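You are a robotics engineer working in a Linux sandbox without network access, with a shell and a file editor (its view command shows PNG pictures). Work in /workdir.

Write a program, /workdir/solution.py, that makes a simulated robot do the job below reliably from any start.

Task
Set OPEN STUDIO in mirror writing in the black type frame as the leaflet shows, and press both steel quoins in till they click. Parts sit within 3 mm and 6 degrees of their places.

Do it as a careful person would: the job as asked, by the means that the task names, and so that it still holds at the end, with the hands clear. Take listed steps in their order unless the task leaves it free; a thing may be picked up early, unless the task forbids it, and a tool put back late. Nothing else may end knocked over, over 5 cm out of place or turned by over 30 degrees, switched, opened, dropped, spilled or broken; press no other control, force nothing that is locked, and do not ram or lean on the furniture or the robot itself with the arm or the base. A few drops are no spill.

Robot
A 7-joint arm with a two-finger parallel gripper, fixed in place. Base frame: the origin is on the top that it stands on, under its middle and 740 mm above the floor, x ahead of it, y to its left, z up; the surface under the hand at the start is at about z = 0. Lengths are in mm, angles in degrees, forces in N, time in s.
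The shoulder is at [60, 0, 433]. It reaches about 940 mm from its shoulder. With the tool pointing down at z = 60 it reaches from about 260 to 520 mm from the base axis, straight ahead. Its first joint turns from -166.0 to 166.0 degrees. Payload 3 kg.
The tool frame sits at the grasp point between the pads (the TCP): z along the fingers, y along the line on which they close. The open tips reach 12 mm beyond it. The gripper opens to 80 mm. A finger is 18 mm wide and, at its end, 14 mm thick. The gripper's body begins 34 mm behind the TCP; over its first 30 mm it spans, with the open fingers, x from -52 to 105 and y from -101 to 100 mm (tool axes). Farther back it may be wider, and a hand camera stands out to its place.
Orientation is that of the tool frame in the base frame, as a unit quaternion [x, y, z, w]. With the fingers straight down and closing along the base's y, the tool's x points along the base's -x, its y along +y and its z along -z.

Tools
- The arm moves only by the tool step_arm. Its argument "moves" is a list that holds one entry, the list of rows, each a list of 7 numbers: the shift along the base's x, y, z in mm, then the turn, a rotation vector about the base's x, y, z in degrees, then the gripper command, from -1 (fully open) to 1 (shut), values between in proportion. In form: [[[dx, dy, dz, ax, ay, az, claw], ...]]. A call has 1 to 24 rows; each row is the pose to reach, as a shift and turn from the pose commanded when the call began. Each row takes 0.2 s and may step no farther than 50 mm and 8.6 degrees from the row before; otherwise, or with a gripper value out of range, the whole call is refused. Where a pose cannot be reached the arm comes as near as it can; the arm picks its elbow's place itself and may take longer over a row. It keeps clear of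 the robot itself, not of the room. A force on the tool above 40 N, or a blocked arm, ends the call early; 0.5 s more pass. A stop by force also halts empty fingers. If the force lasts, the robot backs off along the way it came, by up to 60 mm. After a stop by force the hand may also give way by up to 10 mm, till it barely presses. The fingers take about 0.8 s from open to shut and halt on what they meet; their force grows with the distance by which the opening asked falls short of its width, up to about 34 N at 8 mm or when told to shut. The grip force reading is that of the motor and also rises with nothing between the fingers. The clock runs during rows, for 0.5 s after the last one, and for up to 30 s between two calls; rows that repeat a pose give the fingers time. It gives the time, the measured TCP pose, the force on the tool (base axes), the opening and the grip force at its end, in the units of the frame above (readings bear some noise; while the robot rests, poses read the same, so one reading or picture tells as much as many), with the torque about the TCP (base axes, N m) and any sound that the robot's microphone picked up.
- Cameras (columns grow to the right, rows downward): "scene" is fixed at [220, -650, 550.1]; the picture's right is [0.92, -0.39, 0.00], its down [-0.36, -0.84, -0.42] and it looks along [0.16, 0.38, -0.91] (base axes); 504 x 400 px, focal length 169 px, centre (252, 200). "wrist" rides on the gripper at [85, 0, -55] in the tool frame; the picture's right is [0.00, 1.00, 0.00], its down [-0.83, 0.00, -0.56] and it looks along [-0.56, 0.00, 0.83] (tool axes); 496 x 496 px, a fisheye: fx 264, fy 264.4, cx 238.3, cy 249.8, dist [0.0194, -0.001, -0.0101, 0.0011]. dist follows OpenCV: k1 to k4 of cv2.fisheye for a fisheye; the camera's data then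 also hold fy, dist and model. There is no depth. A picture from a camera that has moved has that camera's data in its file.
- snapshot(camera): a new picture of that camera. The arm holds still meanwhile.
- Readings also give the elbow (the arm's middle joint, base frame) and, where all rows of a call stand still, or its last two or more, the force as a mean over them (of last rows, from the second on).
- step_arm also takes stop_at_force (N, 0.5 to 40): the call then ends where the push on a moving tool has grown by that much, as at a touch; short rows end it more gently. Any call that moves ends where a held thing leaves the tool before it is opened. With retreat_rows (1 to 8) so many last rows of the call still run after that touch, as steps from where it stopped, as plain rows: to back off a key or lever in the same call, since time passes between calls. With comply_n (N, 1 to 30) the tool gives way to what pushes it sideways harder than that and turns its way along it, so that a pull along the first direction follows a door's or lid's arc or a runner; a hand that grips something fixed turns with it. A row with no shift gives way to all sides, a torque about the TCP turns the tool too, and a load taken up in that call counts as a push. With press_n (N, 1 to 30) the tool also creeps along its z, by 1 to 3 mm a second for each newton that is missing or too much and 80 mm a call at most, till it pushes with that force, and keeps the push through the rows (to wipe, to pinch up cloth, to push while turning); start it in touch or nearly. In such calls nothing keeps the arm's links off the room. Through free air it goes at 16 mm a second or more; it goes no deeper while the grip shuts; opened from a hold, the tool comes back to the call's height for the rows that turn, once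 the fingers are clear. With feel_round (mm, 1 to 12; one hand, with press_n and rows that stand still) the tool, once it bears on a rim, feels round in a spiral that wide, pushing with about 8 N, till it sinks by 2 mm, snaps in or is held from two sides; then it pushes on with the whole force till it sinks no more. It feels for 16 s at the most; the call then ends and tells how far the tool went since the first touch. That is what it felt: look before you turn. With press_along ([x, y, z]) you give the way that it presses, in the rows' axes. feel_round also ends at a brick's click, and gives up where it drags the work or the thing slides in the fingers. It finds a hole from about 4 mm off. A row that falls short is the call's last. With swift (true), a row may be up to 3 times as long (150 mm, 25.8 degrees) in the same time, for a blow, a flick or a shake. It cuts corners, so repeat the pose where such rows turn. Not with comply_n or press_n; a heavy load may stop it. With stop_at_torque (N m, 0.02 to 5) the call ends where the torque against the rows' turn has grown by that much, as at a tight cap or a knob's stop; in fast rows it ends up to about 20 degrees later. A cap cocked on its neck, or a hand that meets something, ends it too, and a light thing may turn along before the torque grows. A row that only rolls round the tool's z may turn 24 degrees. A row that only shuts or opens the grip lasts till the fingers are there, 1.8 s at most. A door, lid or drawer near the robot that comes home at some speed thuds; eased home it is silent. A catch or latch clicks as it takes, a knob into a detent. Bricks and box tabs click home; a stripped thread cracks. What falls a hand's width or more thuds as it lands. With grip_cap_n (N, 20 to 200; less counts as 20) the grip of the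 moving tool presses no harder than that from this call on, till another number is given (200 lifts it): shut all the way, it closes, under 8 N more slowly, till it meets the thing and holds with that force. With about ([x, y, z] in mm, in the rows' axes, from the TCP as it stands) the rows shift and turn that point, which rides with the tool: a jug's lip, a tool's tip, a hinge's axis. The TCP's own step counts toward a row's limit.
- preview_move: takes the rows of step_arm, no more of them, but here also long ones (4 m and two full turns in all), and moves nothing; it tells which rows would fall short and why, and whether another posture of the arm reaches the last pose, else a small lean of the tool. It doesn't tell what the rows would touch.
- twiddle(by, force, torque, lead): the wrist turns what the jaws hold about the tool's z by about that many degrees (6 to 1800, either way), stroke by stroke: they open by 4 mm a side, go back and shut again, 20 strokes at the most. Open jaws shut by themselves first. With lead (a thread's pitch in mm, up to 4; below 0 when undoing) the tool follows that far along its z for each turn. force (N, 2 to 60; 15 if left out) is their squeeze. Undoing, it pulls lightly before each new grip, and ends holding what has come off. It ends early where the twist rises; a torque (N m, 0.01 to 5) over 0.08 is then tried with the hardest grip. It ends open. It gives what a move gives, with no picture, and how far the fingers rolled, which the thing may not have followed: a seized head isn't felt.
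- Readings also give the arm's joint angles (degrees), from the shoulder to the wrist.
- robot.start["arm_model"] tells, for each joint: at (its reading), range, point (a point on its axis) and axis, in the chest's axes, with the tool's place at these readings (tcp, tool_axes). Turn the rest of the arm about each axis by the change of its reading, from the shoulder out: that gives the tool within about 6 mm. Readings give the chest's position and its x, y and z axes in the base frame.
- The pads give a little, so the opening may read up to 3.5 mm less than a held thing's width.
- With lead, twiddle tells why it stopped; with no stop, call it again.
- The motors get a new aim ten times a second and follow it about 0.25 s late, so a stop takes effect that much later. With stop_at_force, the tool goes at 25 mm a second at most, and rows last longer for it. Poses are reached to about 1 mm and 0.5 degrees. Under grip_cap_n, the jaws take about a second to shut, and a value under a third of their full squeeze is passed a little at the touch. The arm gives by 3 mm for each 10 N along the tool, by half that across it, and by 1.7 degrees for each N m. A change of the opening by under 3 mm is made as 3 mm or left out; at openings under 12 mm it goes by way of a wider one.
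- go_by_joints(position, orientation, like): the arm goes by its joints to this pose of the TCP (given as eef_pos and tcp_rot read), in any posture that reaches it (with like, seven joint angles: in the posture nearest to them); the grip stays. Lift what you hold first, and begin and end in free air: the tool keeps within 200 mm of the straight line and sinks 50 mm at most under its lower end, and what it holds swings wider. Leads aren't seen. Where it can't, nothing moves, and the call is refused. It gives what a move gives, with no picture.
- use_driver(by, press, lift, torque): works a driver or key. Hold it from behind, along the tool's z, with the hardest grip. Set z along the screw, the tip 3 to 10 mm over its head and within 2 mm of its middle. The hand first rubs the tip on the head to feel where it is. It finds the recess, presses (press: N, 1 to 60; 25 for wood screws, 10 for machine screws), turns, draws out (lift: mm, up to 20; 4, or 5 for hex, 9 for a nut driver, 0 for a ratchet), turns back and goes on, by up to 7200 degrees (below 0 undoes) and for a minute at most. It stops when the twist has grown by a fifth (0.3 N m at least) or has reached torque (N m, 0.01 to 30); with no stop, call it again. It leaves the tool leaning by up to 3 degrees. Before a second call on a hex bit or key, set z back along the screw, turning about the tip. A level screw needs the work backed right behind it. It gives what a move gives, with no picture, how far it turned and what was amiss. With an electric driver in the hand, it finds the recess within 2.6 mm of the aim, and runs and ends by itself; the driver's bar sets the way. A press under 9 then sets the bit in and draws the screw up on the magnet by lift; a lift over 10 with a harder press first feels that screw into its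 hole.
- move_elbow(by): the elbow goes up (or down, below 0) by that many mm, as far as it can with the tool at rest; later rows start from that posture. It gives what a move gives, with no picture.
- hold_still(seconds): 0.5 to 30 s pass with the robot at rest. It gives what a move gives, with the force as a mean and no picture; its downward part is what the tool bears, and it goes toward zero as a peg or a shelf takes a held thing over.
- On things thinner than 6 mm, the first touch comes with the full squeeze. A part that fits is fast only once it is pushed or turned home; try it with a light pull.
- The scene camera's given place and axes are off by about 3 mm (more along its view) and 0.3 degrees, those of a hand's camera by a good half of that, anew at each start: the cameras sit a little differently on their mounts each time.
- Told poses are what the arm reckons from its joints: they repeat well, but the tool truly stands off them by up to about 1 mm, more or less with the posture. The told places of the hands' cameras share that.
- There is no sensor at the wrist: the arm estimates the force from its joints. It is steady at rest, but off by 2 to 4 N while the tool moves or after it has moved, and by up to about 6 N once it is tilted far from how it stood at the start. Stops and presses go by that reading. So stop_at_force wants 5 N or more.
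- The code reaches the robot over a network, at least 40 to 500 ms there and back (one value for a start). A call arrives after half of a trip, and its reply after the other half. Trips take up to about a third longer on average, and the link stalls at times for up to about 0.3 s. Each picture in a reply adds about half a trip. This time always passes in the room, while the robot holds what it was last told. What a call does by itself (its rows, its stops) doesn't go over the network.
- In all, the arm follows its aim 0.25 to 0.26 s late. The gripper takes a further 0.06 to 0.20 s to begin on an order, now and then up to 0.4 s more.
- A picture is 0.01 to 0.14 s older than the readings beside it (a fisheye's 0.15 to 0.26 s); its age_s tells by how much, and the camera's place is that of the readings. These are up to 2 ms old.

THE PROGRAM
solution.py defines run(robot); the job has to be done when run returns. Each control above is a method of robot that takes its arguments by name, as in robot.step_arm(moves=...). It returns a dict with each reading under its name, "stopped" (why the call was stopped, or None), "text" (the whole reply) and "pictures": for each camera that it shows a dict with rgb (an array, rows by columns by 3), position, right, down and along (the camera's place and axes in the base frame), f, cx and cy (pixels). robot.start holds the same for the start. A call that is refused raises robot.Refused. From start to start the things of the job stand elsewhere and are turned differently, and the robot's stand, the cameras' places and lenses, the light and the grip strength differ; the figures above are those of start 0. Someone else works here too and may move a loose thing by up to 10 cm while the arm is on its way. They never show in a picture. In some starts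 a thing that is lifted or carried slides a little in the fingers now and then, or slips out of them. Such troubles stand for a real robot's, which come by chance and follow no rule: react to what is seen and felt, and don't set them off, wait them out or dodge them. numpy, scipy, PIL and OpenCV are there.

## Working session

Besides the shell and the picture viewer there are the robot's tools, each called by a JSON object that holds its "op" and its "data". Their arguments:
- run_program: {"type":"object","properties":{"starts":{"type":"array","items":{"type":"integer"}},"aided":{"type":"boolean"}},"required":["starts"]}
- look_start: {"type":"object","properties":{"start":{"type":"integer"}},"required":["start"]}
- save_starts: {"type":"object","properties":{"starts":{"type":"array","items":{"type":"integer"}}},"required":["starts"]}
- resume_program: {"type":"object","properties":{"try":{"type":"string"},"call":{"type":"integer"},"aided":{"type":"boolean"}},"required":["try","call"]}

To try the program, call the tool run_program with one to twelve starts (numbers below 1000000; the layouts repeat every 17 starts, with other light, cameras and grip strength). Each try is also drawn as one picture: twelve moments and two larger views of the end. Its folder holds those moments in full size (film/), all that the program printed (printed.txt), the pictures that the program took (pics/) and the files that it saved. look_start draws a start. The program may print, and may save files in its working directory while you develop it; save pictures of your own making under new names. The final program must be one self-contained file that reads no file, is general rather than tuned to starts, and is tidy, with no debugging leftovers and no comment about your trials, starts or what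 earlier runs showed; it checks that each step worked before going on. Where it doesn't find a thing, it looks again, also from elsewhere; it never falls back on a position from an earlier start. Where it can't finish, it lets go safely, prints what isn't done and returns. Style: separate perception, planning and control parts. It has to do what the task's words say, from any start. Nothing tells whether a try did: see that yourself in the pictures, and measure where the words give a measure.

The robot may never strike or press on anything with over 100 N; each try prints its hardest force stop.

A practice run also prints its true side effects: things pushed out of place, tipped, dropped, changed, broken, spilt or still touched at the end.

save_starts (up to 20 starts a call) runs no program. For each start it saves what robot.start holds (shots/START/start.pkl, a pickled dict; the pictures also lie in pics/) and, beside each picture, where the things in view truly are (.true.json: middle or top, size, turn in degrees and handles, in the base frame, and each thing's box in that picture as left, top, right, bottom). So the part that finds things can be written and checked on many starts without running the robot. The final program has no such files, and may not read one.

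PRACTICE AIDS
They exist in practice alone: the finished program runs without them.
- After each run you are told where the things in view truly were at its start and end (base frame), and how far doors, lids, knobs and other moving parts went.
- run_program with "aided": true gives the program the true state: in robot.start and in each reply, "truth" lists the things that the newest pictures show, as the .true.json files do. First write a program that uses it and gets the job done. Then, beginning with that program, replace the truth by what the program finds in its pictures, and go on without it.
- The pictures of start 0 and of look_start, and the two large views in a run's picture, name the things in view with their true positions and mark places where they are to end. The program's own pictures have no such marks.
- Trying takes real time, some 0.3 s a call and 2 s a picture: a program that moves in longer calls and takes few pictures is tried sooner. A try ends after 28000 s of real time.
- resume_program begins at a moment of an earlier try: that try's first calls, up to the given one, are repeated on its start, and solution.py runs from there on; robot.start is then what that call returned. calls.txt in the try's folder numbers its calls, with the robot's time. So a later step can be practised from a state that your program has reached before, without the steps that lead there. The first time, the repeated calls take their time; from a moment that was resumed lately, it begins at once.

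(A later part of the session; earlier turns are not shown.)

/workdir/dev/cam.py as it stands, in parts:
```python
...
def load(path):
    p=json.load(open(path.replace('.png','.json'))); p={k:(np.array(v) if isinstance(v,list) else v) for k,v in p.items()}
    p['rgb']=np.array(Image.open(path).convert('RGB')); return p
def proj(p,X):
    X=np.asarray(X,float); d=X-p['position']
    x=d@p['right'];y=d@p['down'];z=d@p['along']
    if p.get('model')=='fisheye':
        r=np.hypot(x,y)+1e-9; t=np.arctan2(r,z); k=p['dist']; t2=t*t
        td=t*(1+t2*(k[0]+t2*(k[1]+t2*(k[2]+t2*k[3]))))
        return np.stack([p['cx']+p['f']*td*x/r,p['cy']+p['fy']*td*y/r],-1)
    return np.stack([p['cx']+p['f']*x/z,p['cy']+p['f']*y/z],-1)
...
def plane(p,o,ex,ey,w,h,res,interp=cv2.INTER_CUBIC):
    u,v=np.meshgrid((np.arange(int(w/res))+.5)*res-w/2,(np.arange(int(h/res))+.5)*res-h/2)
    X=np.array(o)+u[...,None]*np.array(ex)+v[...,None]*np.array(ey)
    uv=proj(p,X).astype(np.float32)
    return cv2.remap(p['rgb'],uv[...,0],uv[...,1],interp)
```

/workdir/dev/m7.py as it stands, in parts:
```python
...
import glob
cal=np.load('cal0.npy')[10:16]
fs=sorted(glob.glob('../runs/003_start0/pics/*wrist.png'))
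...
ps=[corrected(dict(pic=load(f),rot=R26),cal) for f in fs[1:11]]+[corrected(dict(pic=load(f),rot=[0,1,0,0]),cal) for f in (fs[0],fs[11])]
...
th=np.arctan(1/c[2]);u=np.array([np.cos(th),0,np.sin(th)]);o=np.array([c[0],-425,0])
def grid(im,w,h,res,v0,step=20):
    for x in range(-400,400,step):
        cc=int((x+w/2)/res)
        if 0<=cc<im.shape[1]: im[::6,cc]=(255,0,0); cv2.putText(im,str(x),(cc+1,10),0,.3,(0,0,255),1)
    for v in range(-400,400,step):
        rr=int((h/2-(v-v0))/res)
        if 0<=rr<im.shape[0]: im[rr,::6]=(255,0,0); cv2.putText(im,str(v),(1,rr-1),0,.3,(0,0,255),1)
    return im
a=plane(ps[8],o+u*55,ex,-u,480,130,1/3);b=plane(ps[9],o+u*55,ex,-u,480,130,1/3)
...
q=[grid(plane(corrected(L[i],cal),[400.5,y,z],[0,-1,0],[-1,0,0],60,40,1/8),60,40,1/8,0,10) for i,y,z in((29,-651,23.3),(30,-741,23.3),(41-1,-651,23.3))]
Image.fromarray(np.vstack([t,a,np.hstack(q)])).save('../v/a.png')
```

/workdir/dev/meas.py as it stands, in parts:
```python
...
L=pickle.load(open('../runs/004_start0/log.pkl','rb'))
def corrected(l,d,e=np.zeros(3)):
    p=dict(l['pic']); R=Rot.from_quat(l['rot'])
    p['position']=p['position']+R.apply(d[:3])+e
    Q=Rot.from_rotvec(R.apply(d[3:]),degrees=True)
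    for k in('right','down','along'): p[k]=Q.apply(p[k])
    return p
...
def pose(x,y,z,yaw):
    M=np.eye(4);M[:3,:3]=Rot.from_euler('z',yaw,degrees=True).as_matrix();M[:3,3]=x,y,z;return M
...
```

View /workdir/v/a.png

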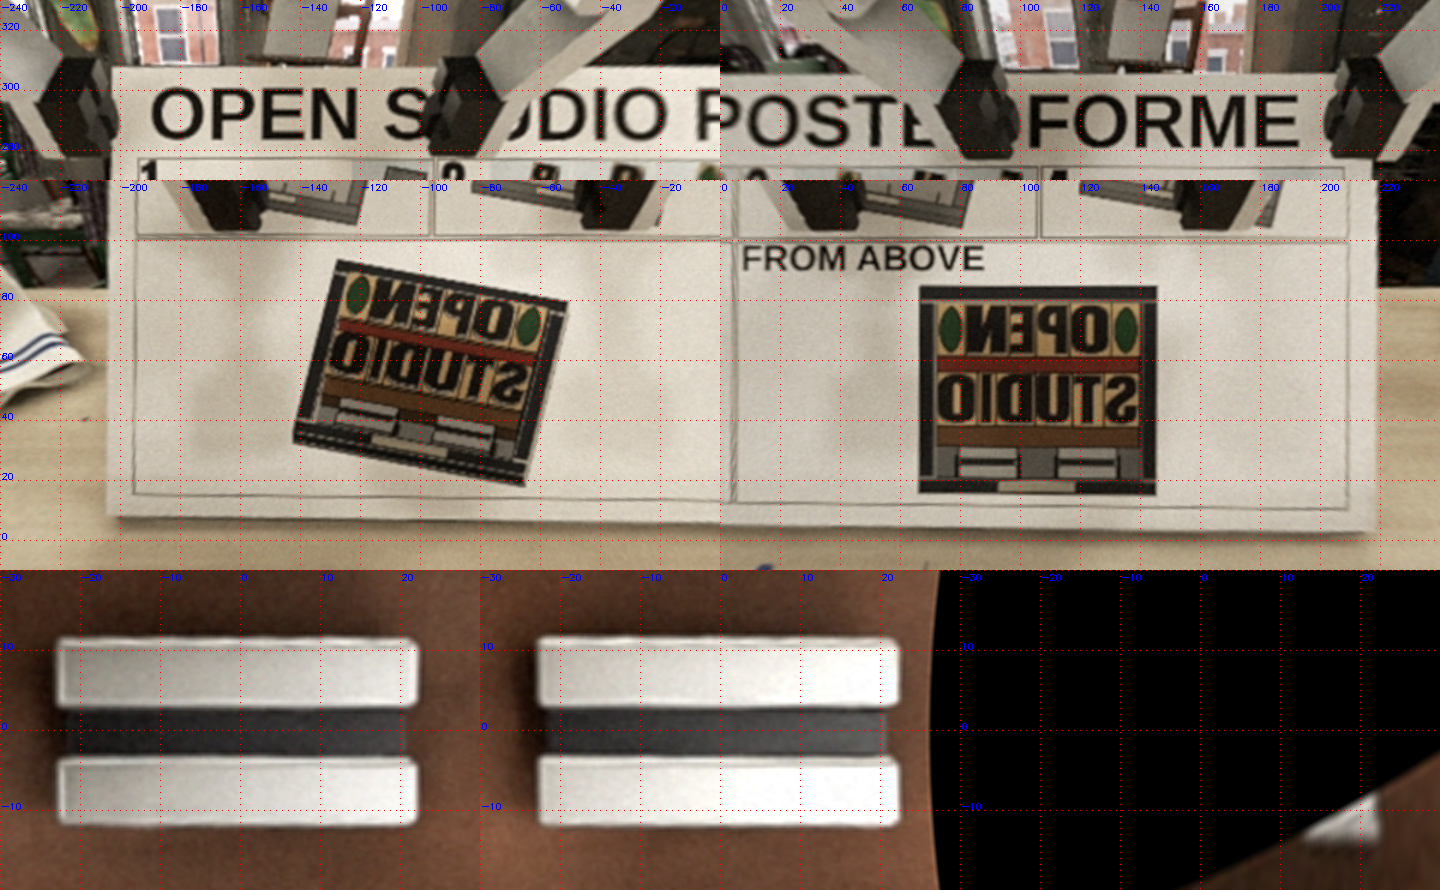

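```bash
cd /workdir/dev; cat > m8.py <<'E'
from meas import *
np.set_printoptions(suppress=True,linewidth=200,precision=2)
def col(p,X):
    uv=proj(p,np.array(X,float)); h,w=p['rgb'].shape[:2]
    ok=(uv[:,0]>3)&(uv[:,0]<w-3)&(uv[:,1]>3)&(uv[:,1]<(h-3 if w!=496 else 305))
    if w==496: ok&=np.hypot(uv[:,0]-248,uv[:,1]-248)<275
    if ok.sum()<len(X)*.6: return None
    return np.median(p['rgb'][uv[ok,1].round().astype(int),uv[ok,0].round().astype(int)],0)
def f(c): return '      -         ' if c is None else '%3d %5.2f %5.2f '%(c[1],np.log((c[0]+3)/(c[1]+3)),np.log((c[1]+3)/(c[2]+3)))
print('         table           | tray1           | tray2          | glyph O         | leaf          | narrow        | wide          | quoin         | rail')
for cam in('wrist','scene'):
  for s in range(17):
    p=load(f'../shots/{s}/pics/000_{cam}.png');T={}
    for c in('scene','wrist'):
        for t in json.load(open(f'../shots/{s}/pics/000_{c}.true.json'))['things']: T.setdefault(t['name'],t)
    def loc(n,pts):
        t=T[n];M=pose(*t['centre'][:2],t['foot_top_z'][1],t['yaw']);return col(p,np.array(pts,float)@M[:3,:3].T+M[:3,3])
    r=np.linspace(-1,1,9)
    print(cam[0],'%2d'%s,'|'.join(f(c) for c in [loc('narrow spacer bar',[(-260+40*a,-130,-22) for a in r]),loc('letter n block',[(80*a,-40,-23) for a in r]),loc('narrow spacer bar',[(80*a,-30,-17) for a in r]),loc('letter n block',[(9*b,10*a,0) for a in r for b in(-1,1)]),loc('leaf block',[(0,8*a,0) for a in r]),loc('narrow spacer bar',[(60*a,0,0) for a in r]),loc('wide spacer bar',[(60*a,0,0) for a in r]),loc('spring quoin',[(15*a,8*b,0) for a in r for b in(-1,1)]),loc('type frame',[(70*a,75,0) for a in r])]))
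E
python3 m8.py
cat > m9.py <<'E'
exec(open('m7.py').read().split('def grid')[0].split("sift=")[0])
ex=np.array([-.01767,-1,0]);ex/=np.linalg.norm(ex);fw=np.array([-ex[1],ex[0],0]);u=fw*.5+np.array([0,0,.866]);o=np.array([470.6,-425,0])
for p,c in((ps[8],-97),(ps[9],106),(ps[11],-97),(ps[11],106)):
    im=plane(p,o+u*55+ex*c,ex,-u,110,86,.2).mean(2); m=(im<.5*np.percentile(im,85)).astype(np.uint8)
    cs=max(cv2.findContours(cv2.morphologyEx(m,cv2.MORPH_CLOSE,np.ones((5,5))),cv2.RETR_EXTERNAL,cv2.CHAIN_APPROX_NONE)[0],key=cv2.contourArea)
    q=cv2.approxPolyN(cv2.convexHull(cs),4).reshape(-1,2)
    print(np.round(np.c_[q[:,0]*.2-55+c,55+43-q[:,1]*.2],1).tolist())
# tray edges seen from several sides, rectified at z=9
rows=[]
for i in (18,22,23,31,36,37,38,15,9):
    p=corrected(L[i],cal);row=[]
    for (oo,e1,e2) in [((360,-320,9),(0,1,0),(1,0,0)),((446,-240,9),(1,0,0),(0,1,0)),((198,-245,9),(1,0,0),(0,1,0)),((360,-66,9),(0,1,0),(1,0,0))]:
        im=plane(p,oo,e1,e2,36,16,.1).astype(float).mean(0,keepdims=True)
        im=np.repeat((255*np.clip(im/180,0,1)**.7).astype(np.uint8),30,0)
        for k in range(0,360,20): im[:4 if (k-180)%100 else 10,k]=(255,0,0)
        cv2.putText(im,'%.0f,%.0f'%((p['position']-oo)@e1,p['position'][2]),(5,27),0,.45,(0,255,0),1);row.append(im)
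    rows.append(np.hstack(row))
x=np.load('cal0.npy');M=pose(x[0],x[1],0,x[2])
rb=[plane(corrected(L[i],cal),M[:3,:3]@[0,-58,5]+M[:3,3],M[:3,0],-M[:3,1],160,30,1/9) for i in (7,9,15,14)]
for r in rb: r[:8,::45]=(255,0,0); r[::45,:8]=(255,0,0)
Image.fromarray(np.vstack(rows+[r[30:170,:1440] for r in rb])).save('../v/a.png')
print([np.round(np.linalg.inv(M)@np.r_[L[i]['pic']['position'],1]) for i in (7,9,15,14)])
E
python3 m9.py
```

```text
         table           | tray1           | tray2          | glyph O         | leaf          | narrow        | wide          | quoin         | rail
w  0 186  0.08  0.17 | 82  0.34  0.25 | 88  0.29  0.24 | 48  0.11  0.15 |119 -0.32  0.41 |121  0.39  0.18 |139  0.22  0.32 |161  0.03  0.07 | 57  0.06  0.09 
w  1 165  0.11  0.20 |      -         | 59  0.37  0.24 |      -         |      -         | 91  0.55  0.16 |131  0.25  0.33 |225  0.02  0.04 | 61  0.05  0.05 
w  2 187  0.07  0.15 |      -         | 96  0.33  0.25 |      -         |      -         |118  0.42  0.17 |158  0.19  0.25 |170  0.05  0.04 |      -         
w  3  20  0.12  0.09 |      -         | 34  0.53  0.39 |      -         | 52 -0.12  0.42 | 59  0.76  0.24 | 87  0.31  0.36 |      -         |      -         
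w  4       -         | 65  0.37  0.27 |      -         | 39  0.15  0.13 |102 -0.27  0.32 |      -         |      -         |      -         |      -         
w  5 180  0.10  0.18 | 52  0.51  0.42 | 70  0.40  0.28 | 22  0.28  0.33 |100 -0.36  0.49 |100  0.58  0.21 |142  0.25  0.34 |222  0.05  0.03 | 74  0.08  0.05 
w  6 126  0.10  0.15 |      -         |      -         | 32  0.13  0.06 | 67 -0.42  0.40 |      -         |      -         |      -         | 61  0.02 -0.02 
w  7 136  0.13  0.19 | 60  0.46  0.29 |      -         | 46  0.13  0.10 | 97 -0.31  0.40 |      -         |      -         |      -         |      -         
w  8 130  0.13  0.21 | 65  0.40  0.31 | 57  0.43  0.31 |      -         | 78 -0.01  0.41 | 66  0.69  0.25 |108  0.28  0.37 |      -         |      -         
w  9 174  0.07  0.15 | 60  0.21  0.30 |      -         |      -         | 98 -0.34  0.31 |      -         |      -         |      -         | 61 -0.02  0.00 
w 10 153  0.12  0.19 |      -         |      -         |      -         |      -         |      -         |      -         |195  0.03  0.02 | 55  0.03  0.02 
w 11       -         |      -         | 46  0.41  0.34 |      -         |      -         | 60  0.75  0.27 |120  0.28  0.38 |122  0.04  0.05 |      -         
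w 12       -         | 72  0.37  0.24 |      -         | 61  0.08  0.03 |120 -0.28  0.29 |      -         |161  0.13  0.14 |237 -0.01 -0.04 |113  0.01  0.00 
w 13 171  0.05  0.11 |      -         | 69  0.36  0.21 |      -         |      -         | 83  0.56  0.15 |119  0.21  0.25 |      -         |      -         
w 14       -         | 69  0.38  0.29 |      -         | 57  0.08  0.03 |111 -0.26  0.28 |      -         |      -         |      -         | 94  0.03 -0.01 
w 15       -         |      -         | 94  0.32  0.18 |      -         |      -         |117  0.55  0.12 |160  0.21  0.28 |178 -0.00 -0.01 | 91  0.00 -0.02 
w 16 156  0.09  0.18 | 68  0.29  0.27 | 59  0.20  0.28 | 37  0.10  0.09 | 99 -0.38  0.39 |100  0.38  0.08 |      -         |      -         | 82  0.00  0.04 
s  0 187  0.09  0.17 | 70  0.37  0.28 | 69  0.38  0.36 | 48  0.19  0.20 |102 -0.19  0.43 | 94  0.56  0.22 |125  0.28  0.35 |138  0.05  0.09 | 61  0.03  0.10 
s  1 182  0.09  0.16 | 87  0.38  0.22 | 76  0.34  0.20 | 70  0.13  0.06 |101 -0.23  0.41 |125  0.39  0.07 |166  0.16  0.17 |255  0.00  0.00 | 87  0.04  0.02 
s  2 194  0.08  0.14 | 69  0.45  0.31 | 84  0.39  0.26 | 49  0.18  0.27 |105 -0.19  0.43 |121  0.45  0.16 |163  0.19  0.24 |255  0.00  0.01 | 88  0.07  0.06 
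s  3 115  0.10  0.14 | 54  0.41  0.26 | 69  0.28  0.10 | 45  0.20  0.26 |122  0.08  0.25 |149  0.25  0.03 |168  0.14  0.10 |255  0.00  0.00 | 81  0.05  0.00 
s  4 188  0.09  0.16 | 74  0.37  0.28 | 68  0.35  0.27 | 49  0.24  0.40 | 92 -0.11  0.44 | 88  0.55  0.14 |128  0.27  0.30 |155  0.06  0.06 | 42  0.11  0.05 
s  5 227  0.06  0.11 |111  0.30  0.21 |109  0.36  0.26 | 87  0.16  0.18 |155  0.00  0.29 |151  0.33  0.21 |192  0.17  0.23 |195  0.10  0.07 | 93  0.07  0.10 
s  6 143  0.10  0.12 | 41  0.44  0.26 | 46  0.34  0.20 | 30  0.11  0.08 | 71 -0.37  0.39 | 78  0.45  0.10 |109  0.20  0.20 |178  0.00 -0.00 | 52  0.04 -0.02 
s  7 190  0.08  0.11 | 82  0.38  0.25 | 94  0.34  0.21 | 79  0.13  0.16 |101 -0.16  0.42 |  2  2.20  0.51 |  9  1.07  1.39 | 88  0.13  0.04 |  0  0.00  0.00 
s  8 142  0.10  0.17 | 69  0.38  0.29 | 62  0.38  0.24 | 51  0.15  0.14 |105 -0.23  0.34 | 80  0.57  0.17 |129  0.24  0.29 | 95  0.06  0.04 | 92  0.06  0.08 
s  9 165  0.10  0.15 | 52  0.40  0.34 | 82  0.39  0.22 | 38  0.33  0.49 | 62 -0.13  0.59 |102  0.53  0.15 |143  0.20  0.27 |147  0.06  0.01 | 49  0.00  0.02 
s 10 174  0.09  0.15 | 51  0.41  0.28 | 57  0.41  0.24 | 43  0.13  0.10 | 75 -0.26  0.39 | 52  0.60  0.20 |106  0.24  0.24 | 34  0.49  0.27 |131  0.06  0.09 
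s 11  50  0.07  0.06 | 77  0.38  0.25 | 55  0.43  0.28 | 68  0.11  0.10 |107 -0.21  0.34 |102  0.45  0.14 |148  0.22  0.22 |255  0.00  0.00 | 68  0.08  0.07 
s 12 195  0.06  0.07 | 85  0.34  0.26 | 95  0.39  0.25 |132  0.13  0.24 |171  0.07  0.22 | 26  1.08  0.48 | 53  0.39  0.56 | 87  0.10  0.02 | 51 -0.02 -0.07 
s 13 190  0.00  0.04 | 54  0.33  0.21 | 78  0.25  0.10 | 48  0.01 -0.01 | 95 -0.40  0.25 |141  0.26  0.04 |160  0.10  0.12 |255  0.00  0.00 | 96 -0.04 -0.07 
s 14 182  0.08  0.17 | 70  0.39  0.27 | 60  0.39  0.29 | 34  0.23  0.30 | 82 -0.25  0.45 | 84  0.54  0.20 |123  0.25  0.31 |175  0.02  0.05 | 41  0.11  0.23 
s 15 164  0.06  0.10 | 77  0.35  0.21 | 82  0.29  0.13 | 78  0.13  0.22 |118 -0.10  0.27 |117  0.31  0.03 |156  0.14  0.13 |184  0.03 -0.01 | 74  0.05  0.00 
s 16 195  0.04  0.11 | 72  0.32  0.33 | 88  0.20  0.35 | 82  0.17  0.36 | 98 -0.01  0.44 | 29  0.90  0.17 | 67  0.27  0.38 |108  0.00  0.03 | 23  0.04  0.12 
[[-51.0, 79.2], [-65.4, 16.6], [-144.6, 30.8], [-129.0, 93.2]]
[[144.2, 17.0], [66.4, 17.0], [65.8, 85.4], [144.2, 85.8]]
[[-51.0, 79.0], [-67.4, 12.2], [-130.8, 12.2], [-136.4, 93.2]]
[[142.6, 85.4], [173.4, 9.8], [66.0, 17.4], [65.6, 85.4]]
[array([ -0., -26., 166.,   1.]), array([-26.,  -1., 165.,   1.]), array([ 25.,  -1., 165.,   1.]), array([ 85.,  -1., 126.,   1.])]
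```

View /workdir/v/a.png

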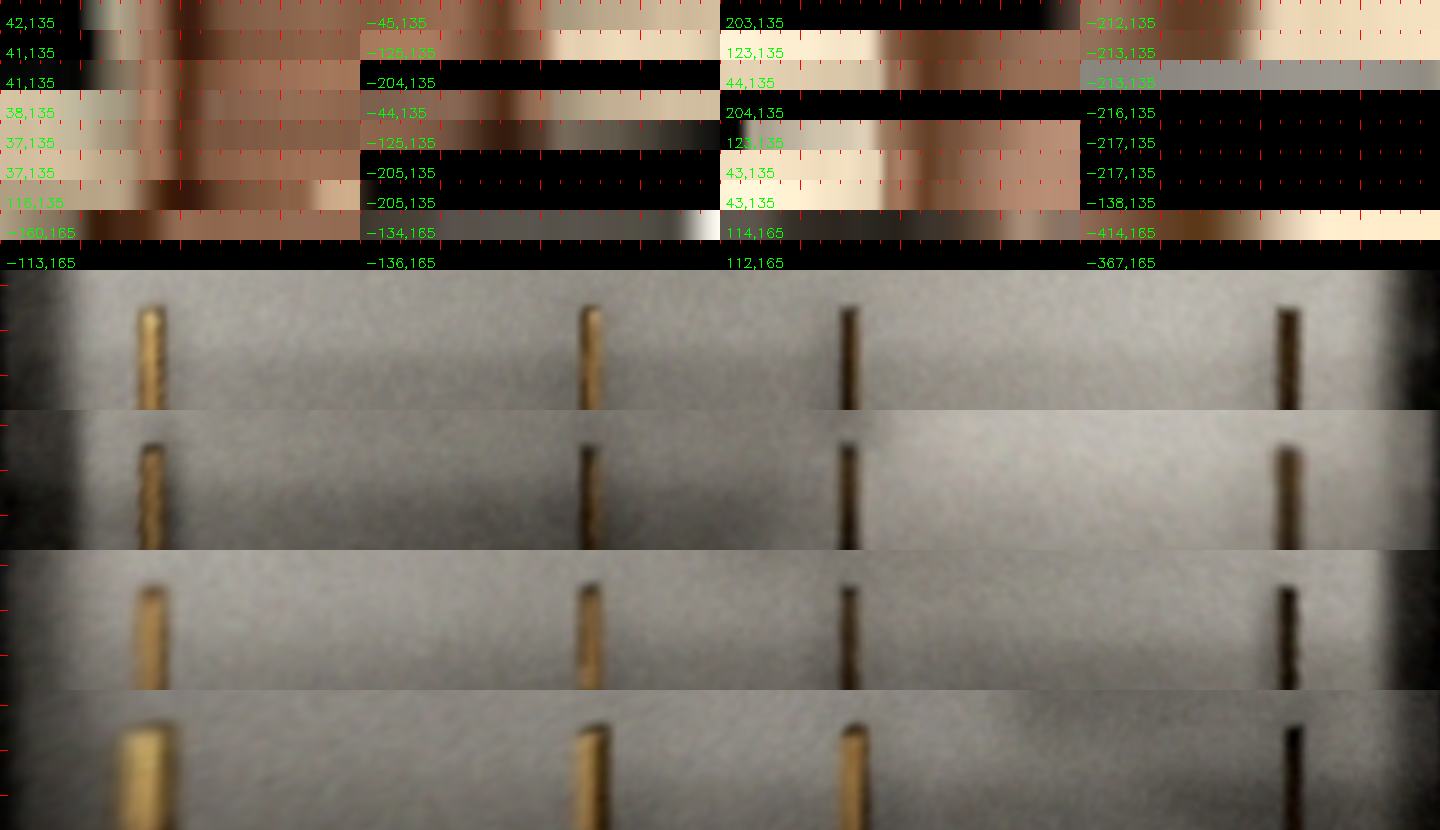

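```bash
cd /workdir; mkdir -p src; python3 - <<'E'
import pickle,numpy as np,textwrap
G=pickle.load(open('dev/glyphs.pkl','rb'))
for k,polys in G.items():
    V=np.vstack(polys);c=(V.min(0)+V.max(0))/2
    print(k,[' '.join(f'{x:.1f},{y:.1f}' for x,y in p-c) for p in polys])
E
```

```text
leaf ['-0.1,18.0 2.5,16.7 5.2,13.4 7.4,8.7 8.5,3.6 8.7,0.0 8.6,-3.7 7.4,-8.9 5.2,-13.5 2.4,-16.8 -0.0,-18.0 -2.5,-16.7 -5.2,-13.5 -7.6,-8.5 -8.6,-3.6 -8.7,-0.0 -8.6,3.7 -7.6,8.5 -5.4,13.3 -2.5,16.7']
O ['-0.1,19.0 4.6,18.6 8.8,17.5 12.3,15.2 14.3,11.8 14.5,7.0 14.5,-7.1 14.1,-11.7 12.0,-15.2 8.7,-17.5 4.6,-18.7 0.0,-19.0 -4.5,-18.6 -8.8,-17.4 -12.2,-15.1 -14.2,-11.6 -14.5,-7.2 -14.4,7.0 -14.3,11.7 -12.2,15.3 -8.8,17.6 -4.6,18.6', '-2.2,11.3 -2.7,9.0 -2.8,-9.2 -2.1,-11.2 -0.0,-12.2 2.2,-11.3 2.7,-9.2 2.8,9.1 2.3,11.3 -0.2,12.1']
P ['11.6,19.0 11.5,-19.0 2.1,-19.1 2.2,-3.9 -3.0,-4.0 -6.9,-3.1 -9.7,-0.8 -11.2,2.9 -11.6,8.1 -11.0,12.8 -9.2,16.3 -6.3,18.2 -2.5,19.1', '2.2,11.9 -0.2,12.0 -1.6,10.6 -1.7,7.7 -1.4,4.5 -0.1,3.3 2.2,3.0']
E ['-8.4,19.0 9.0,19.0 9.0,-19.0 -8.9,-19.0 -9.0,-11.6 0.1,-11.5 0.1,-3.0 -8.1,-2.8 -8.0,4.1 0.2,4.2 0.1,11.4 -8.4,11.7']
N ['-15.5,18.9 -3.6,19.0 -2.2,3.5 2.4,19.0 15.4,18.9 15.5,-19.0 3.2,-19.0 3.2,-1.9 -3.3,-19.0 -15.4,-19.0']
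S ['-11.9,8.0 -11.4,12.2 -9.8,15.6 -6.7,17.8 -2.7,18.7 2.0,19.0 6.8,18.0 10.1,15.8 11.9,12.4 12.3,8.3 10.7,4.4 7.5,1.3 2.6,-2.1 -0.9,-5.1 -2.3,-7.8 -2.2,-10.5 0.0,-12.1 2.2,-11.2 2.5,-7.9 2.4,-4.8 12.3,-4.7 12.3,-10.3 11.0,-14.5 8.3,-17.2 4.2,-18.6 -1.0,-19.0 -5.7,-18.4 -9.4,-16.4 -11.5,-12.6 -12.3,-7.3 -11.6,-3.9 -9.1,-0.3 -4.3,3.5 -0.2,6.4 2.3,9.0 2.5,11.2 0.3,12.2 -1.6,11.0 -2.0,7.9']
T ['-10.5,18.9 10.4,18.9 10.5,11.7 4.8,11.5 4.7,-18.9 -4.7,-18.9 -4.9,11.5 -10.5,11.7']
U ['-12.9,18.9 -2.5,18.9 -2.6,-9.3 -2.1,-11.2 0.2,-12.1 2.0,-11.4 2.6,-9.3 2.7,18.9 12.9,18.8 12.9,-8.6 12.3,-12.7 10.1,-16.2 5.9,-18.4 -0.1,-18.9 -5.8,-18.4 -9.9,-16.4 -12.3,-12.8 -12.9,-8.7']
D ['13.7,18.9 13.7,-19.0 -2.9,-19.0 -7.6,-18.2 -11.3,-16.0 -13.3,-12.0 -13.7,-6.7 -13.7,6.7 -13.7,12.5 -11.5,16.2 -7.9,18.2 -3.0,19.0', '2.5,12.4 -0.8,12.1 -2.2,11.3 -2.4,9.1 -2.6,-9.1 -2.3,-11.2 -0.8,-12.0 2.5,-12.2']
I ['-3.9,18.8 3.9,19.0 3.9,-19.0 -3.9,-19.0']
```

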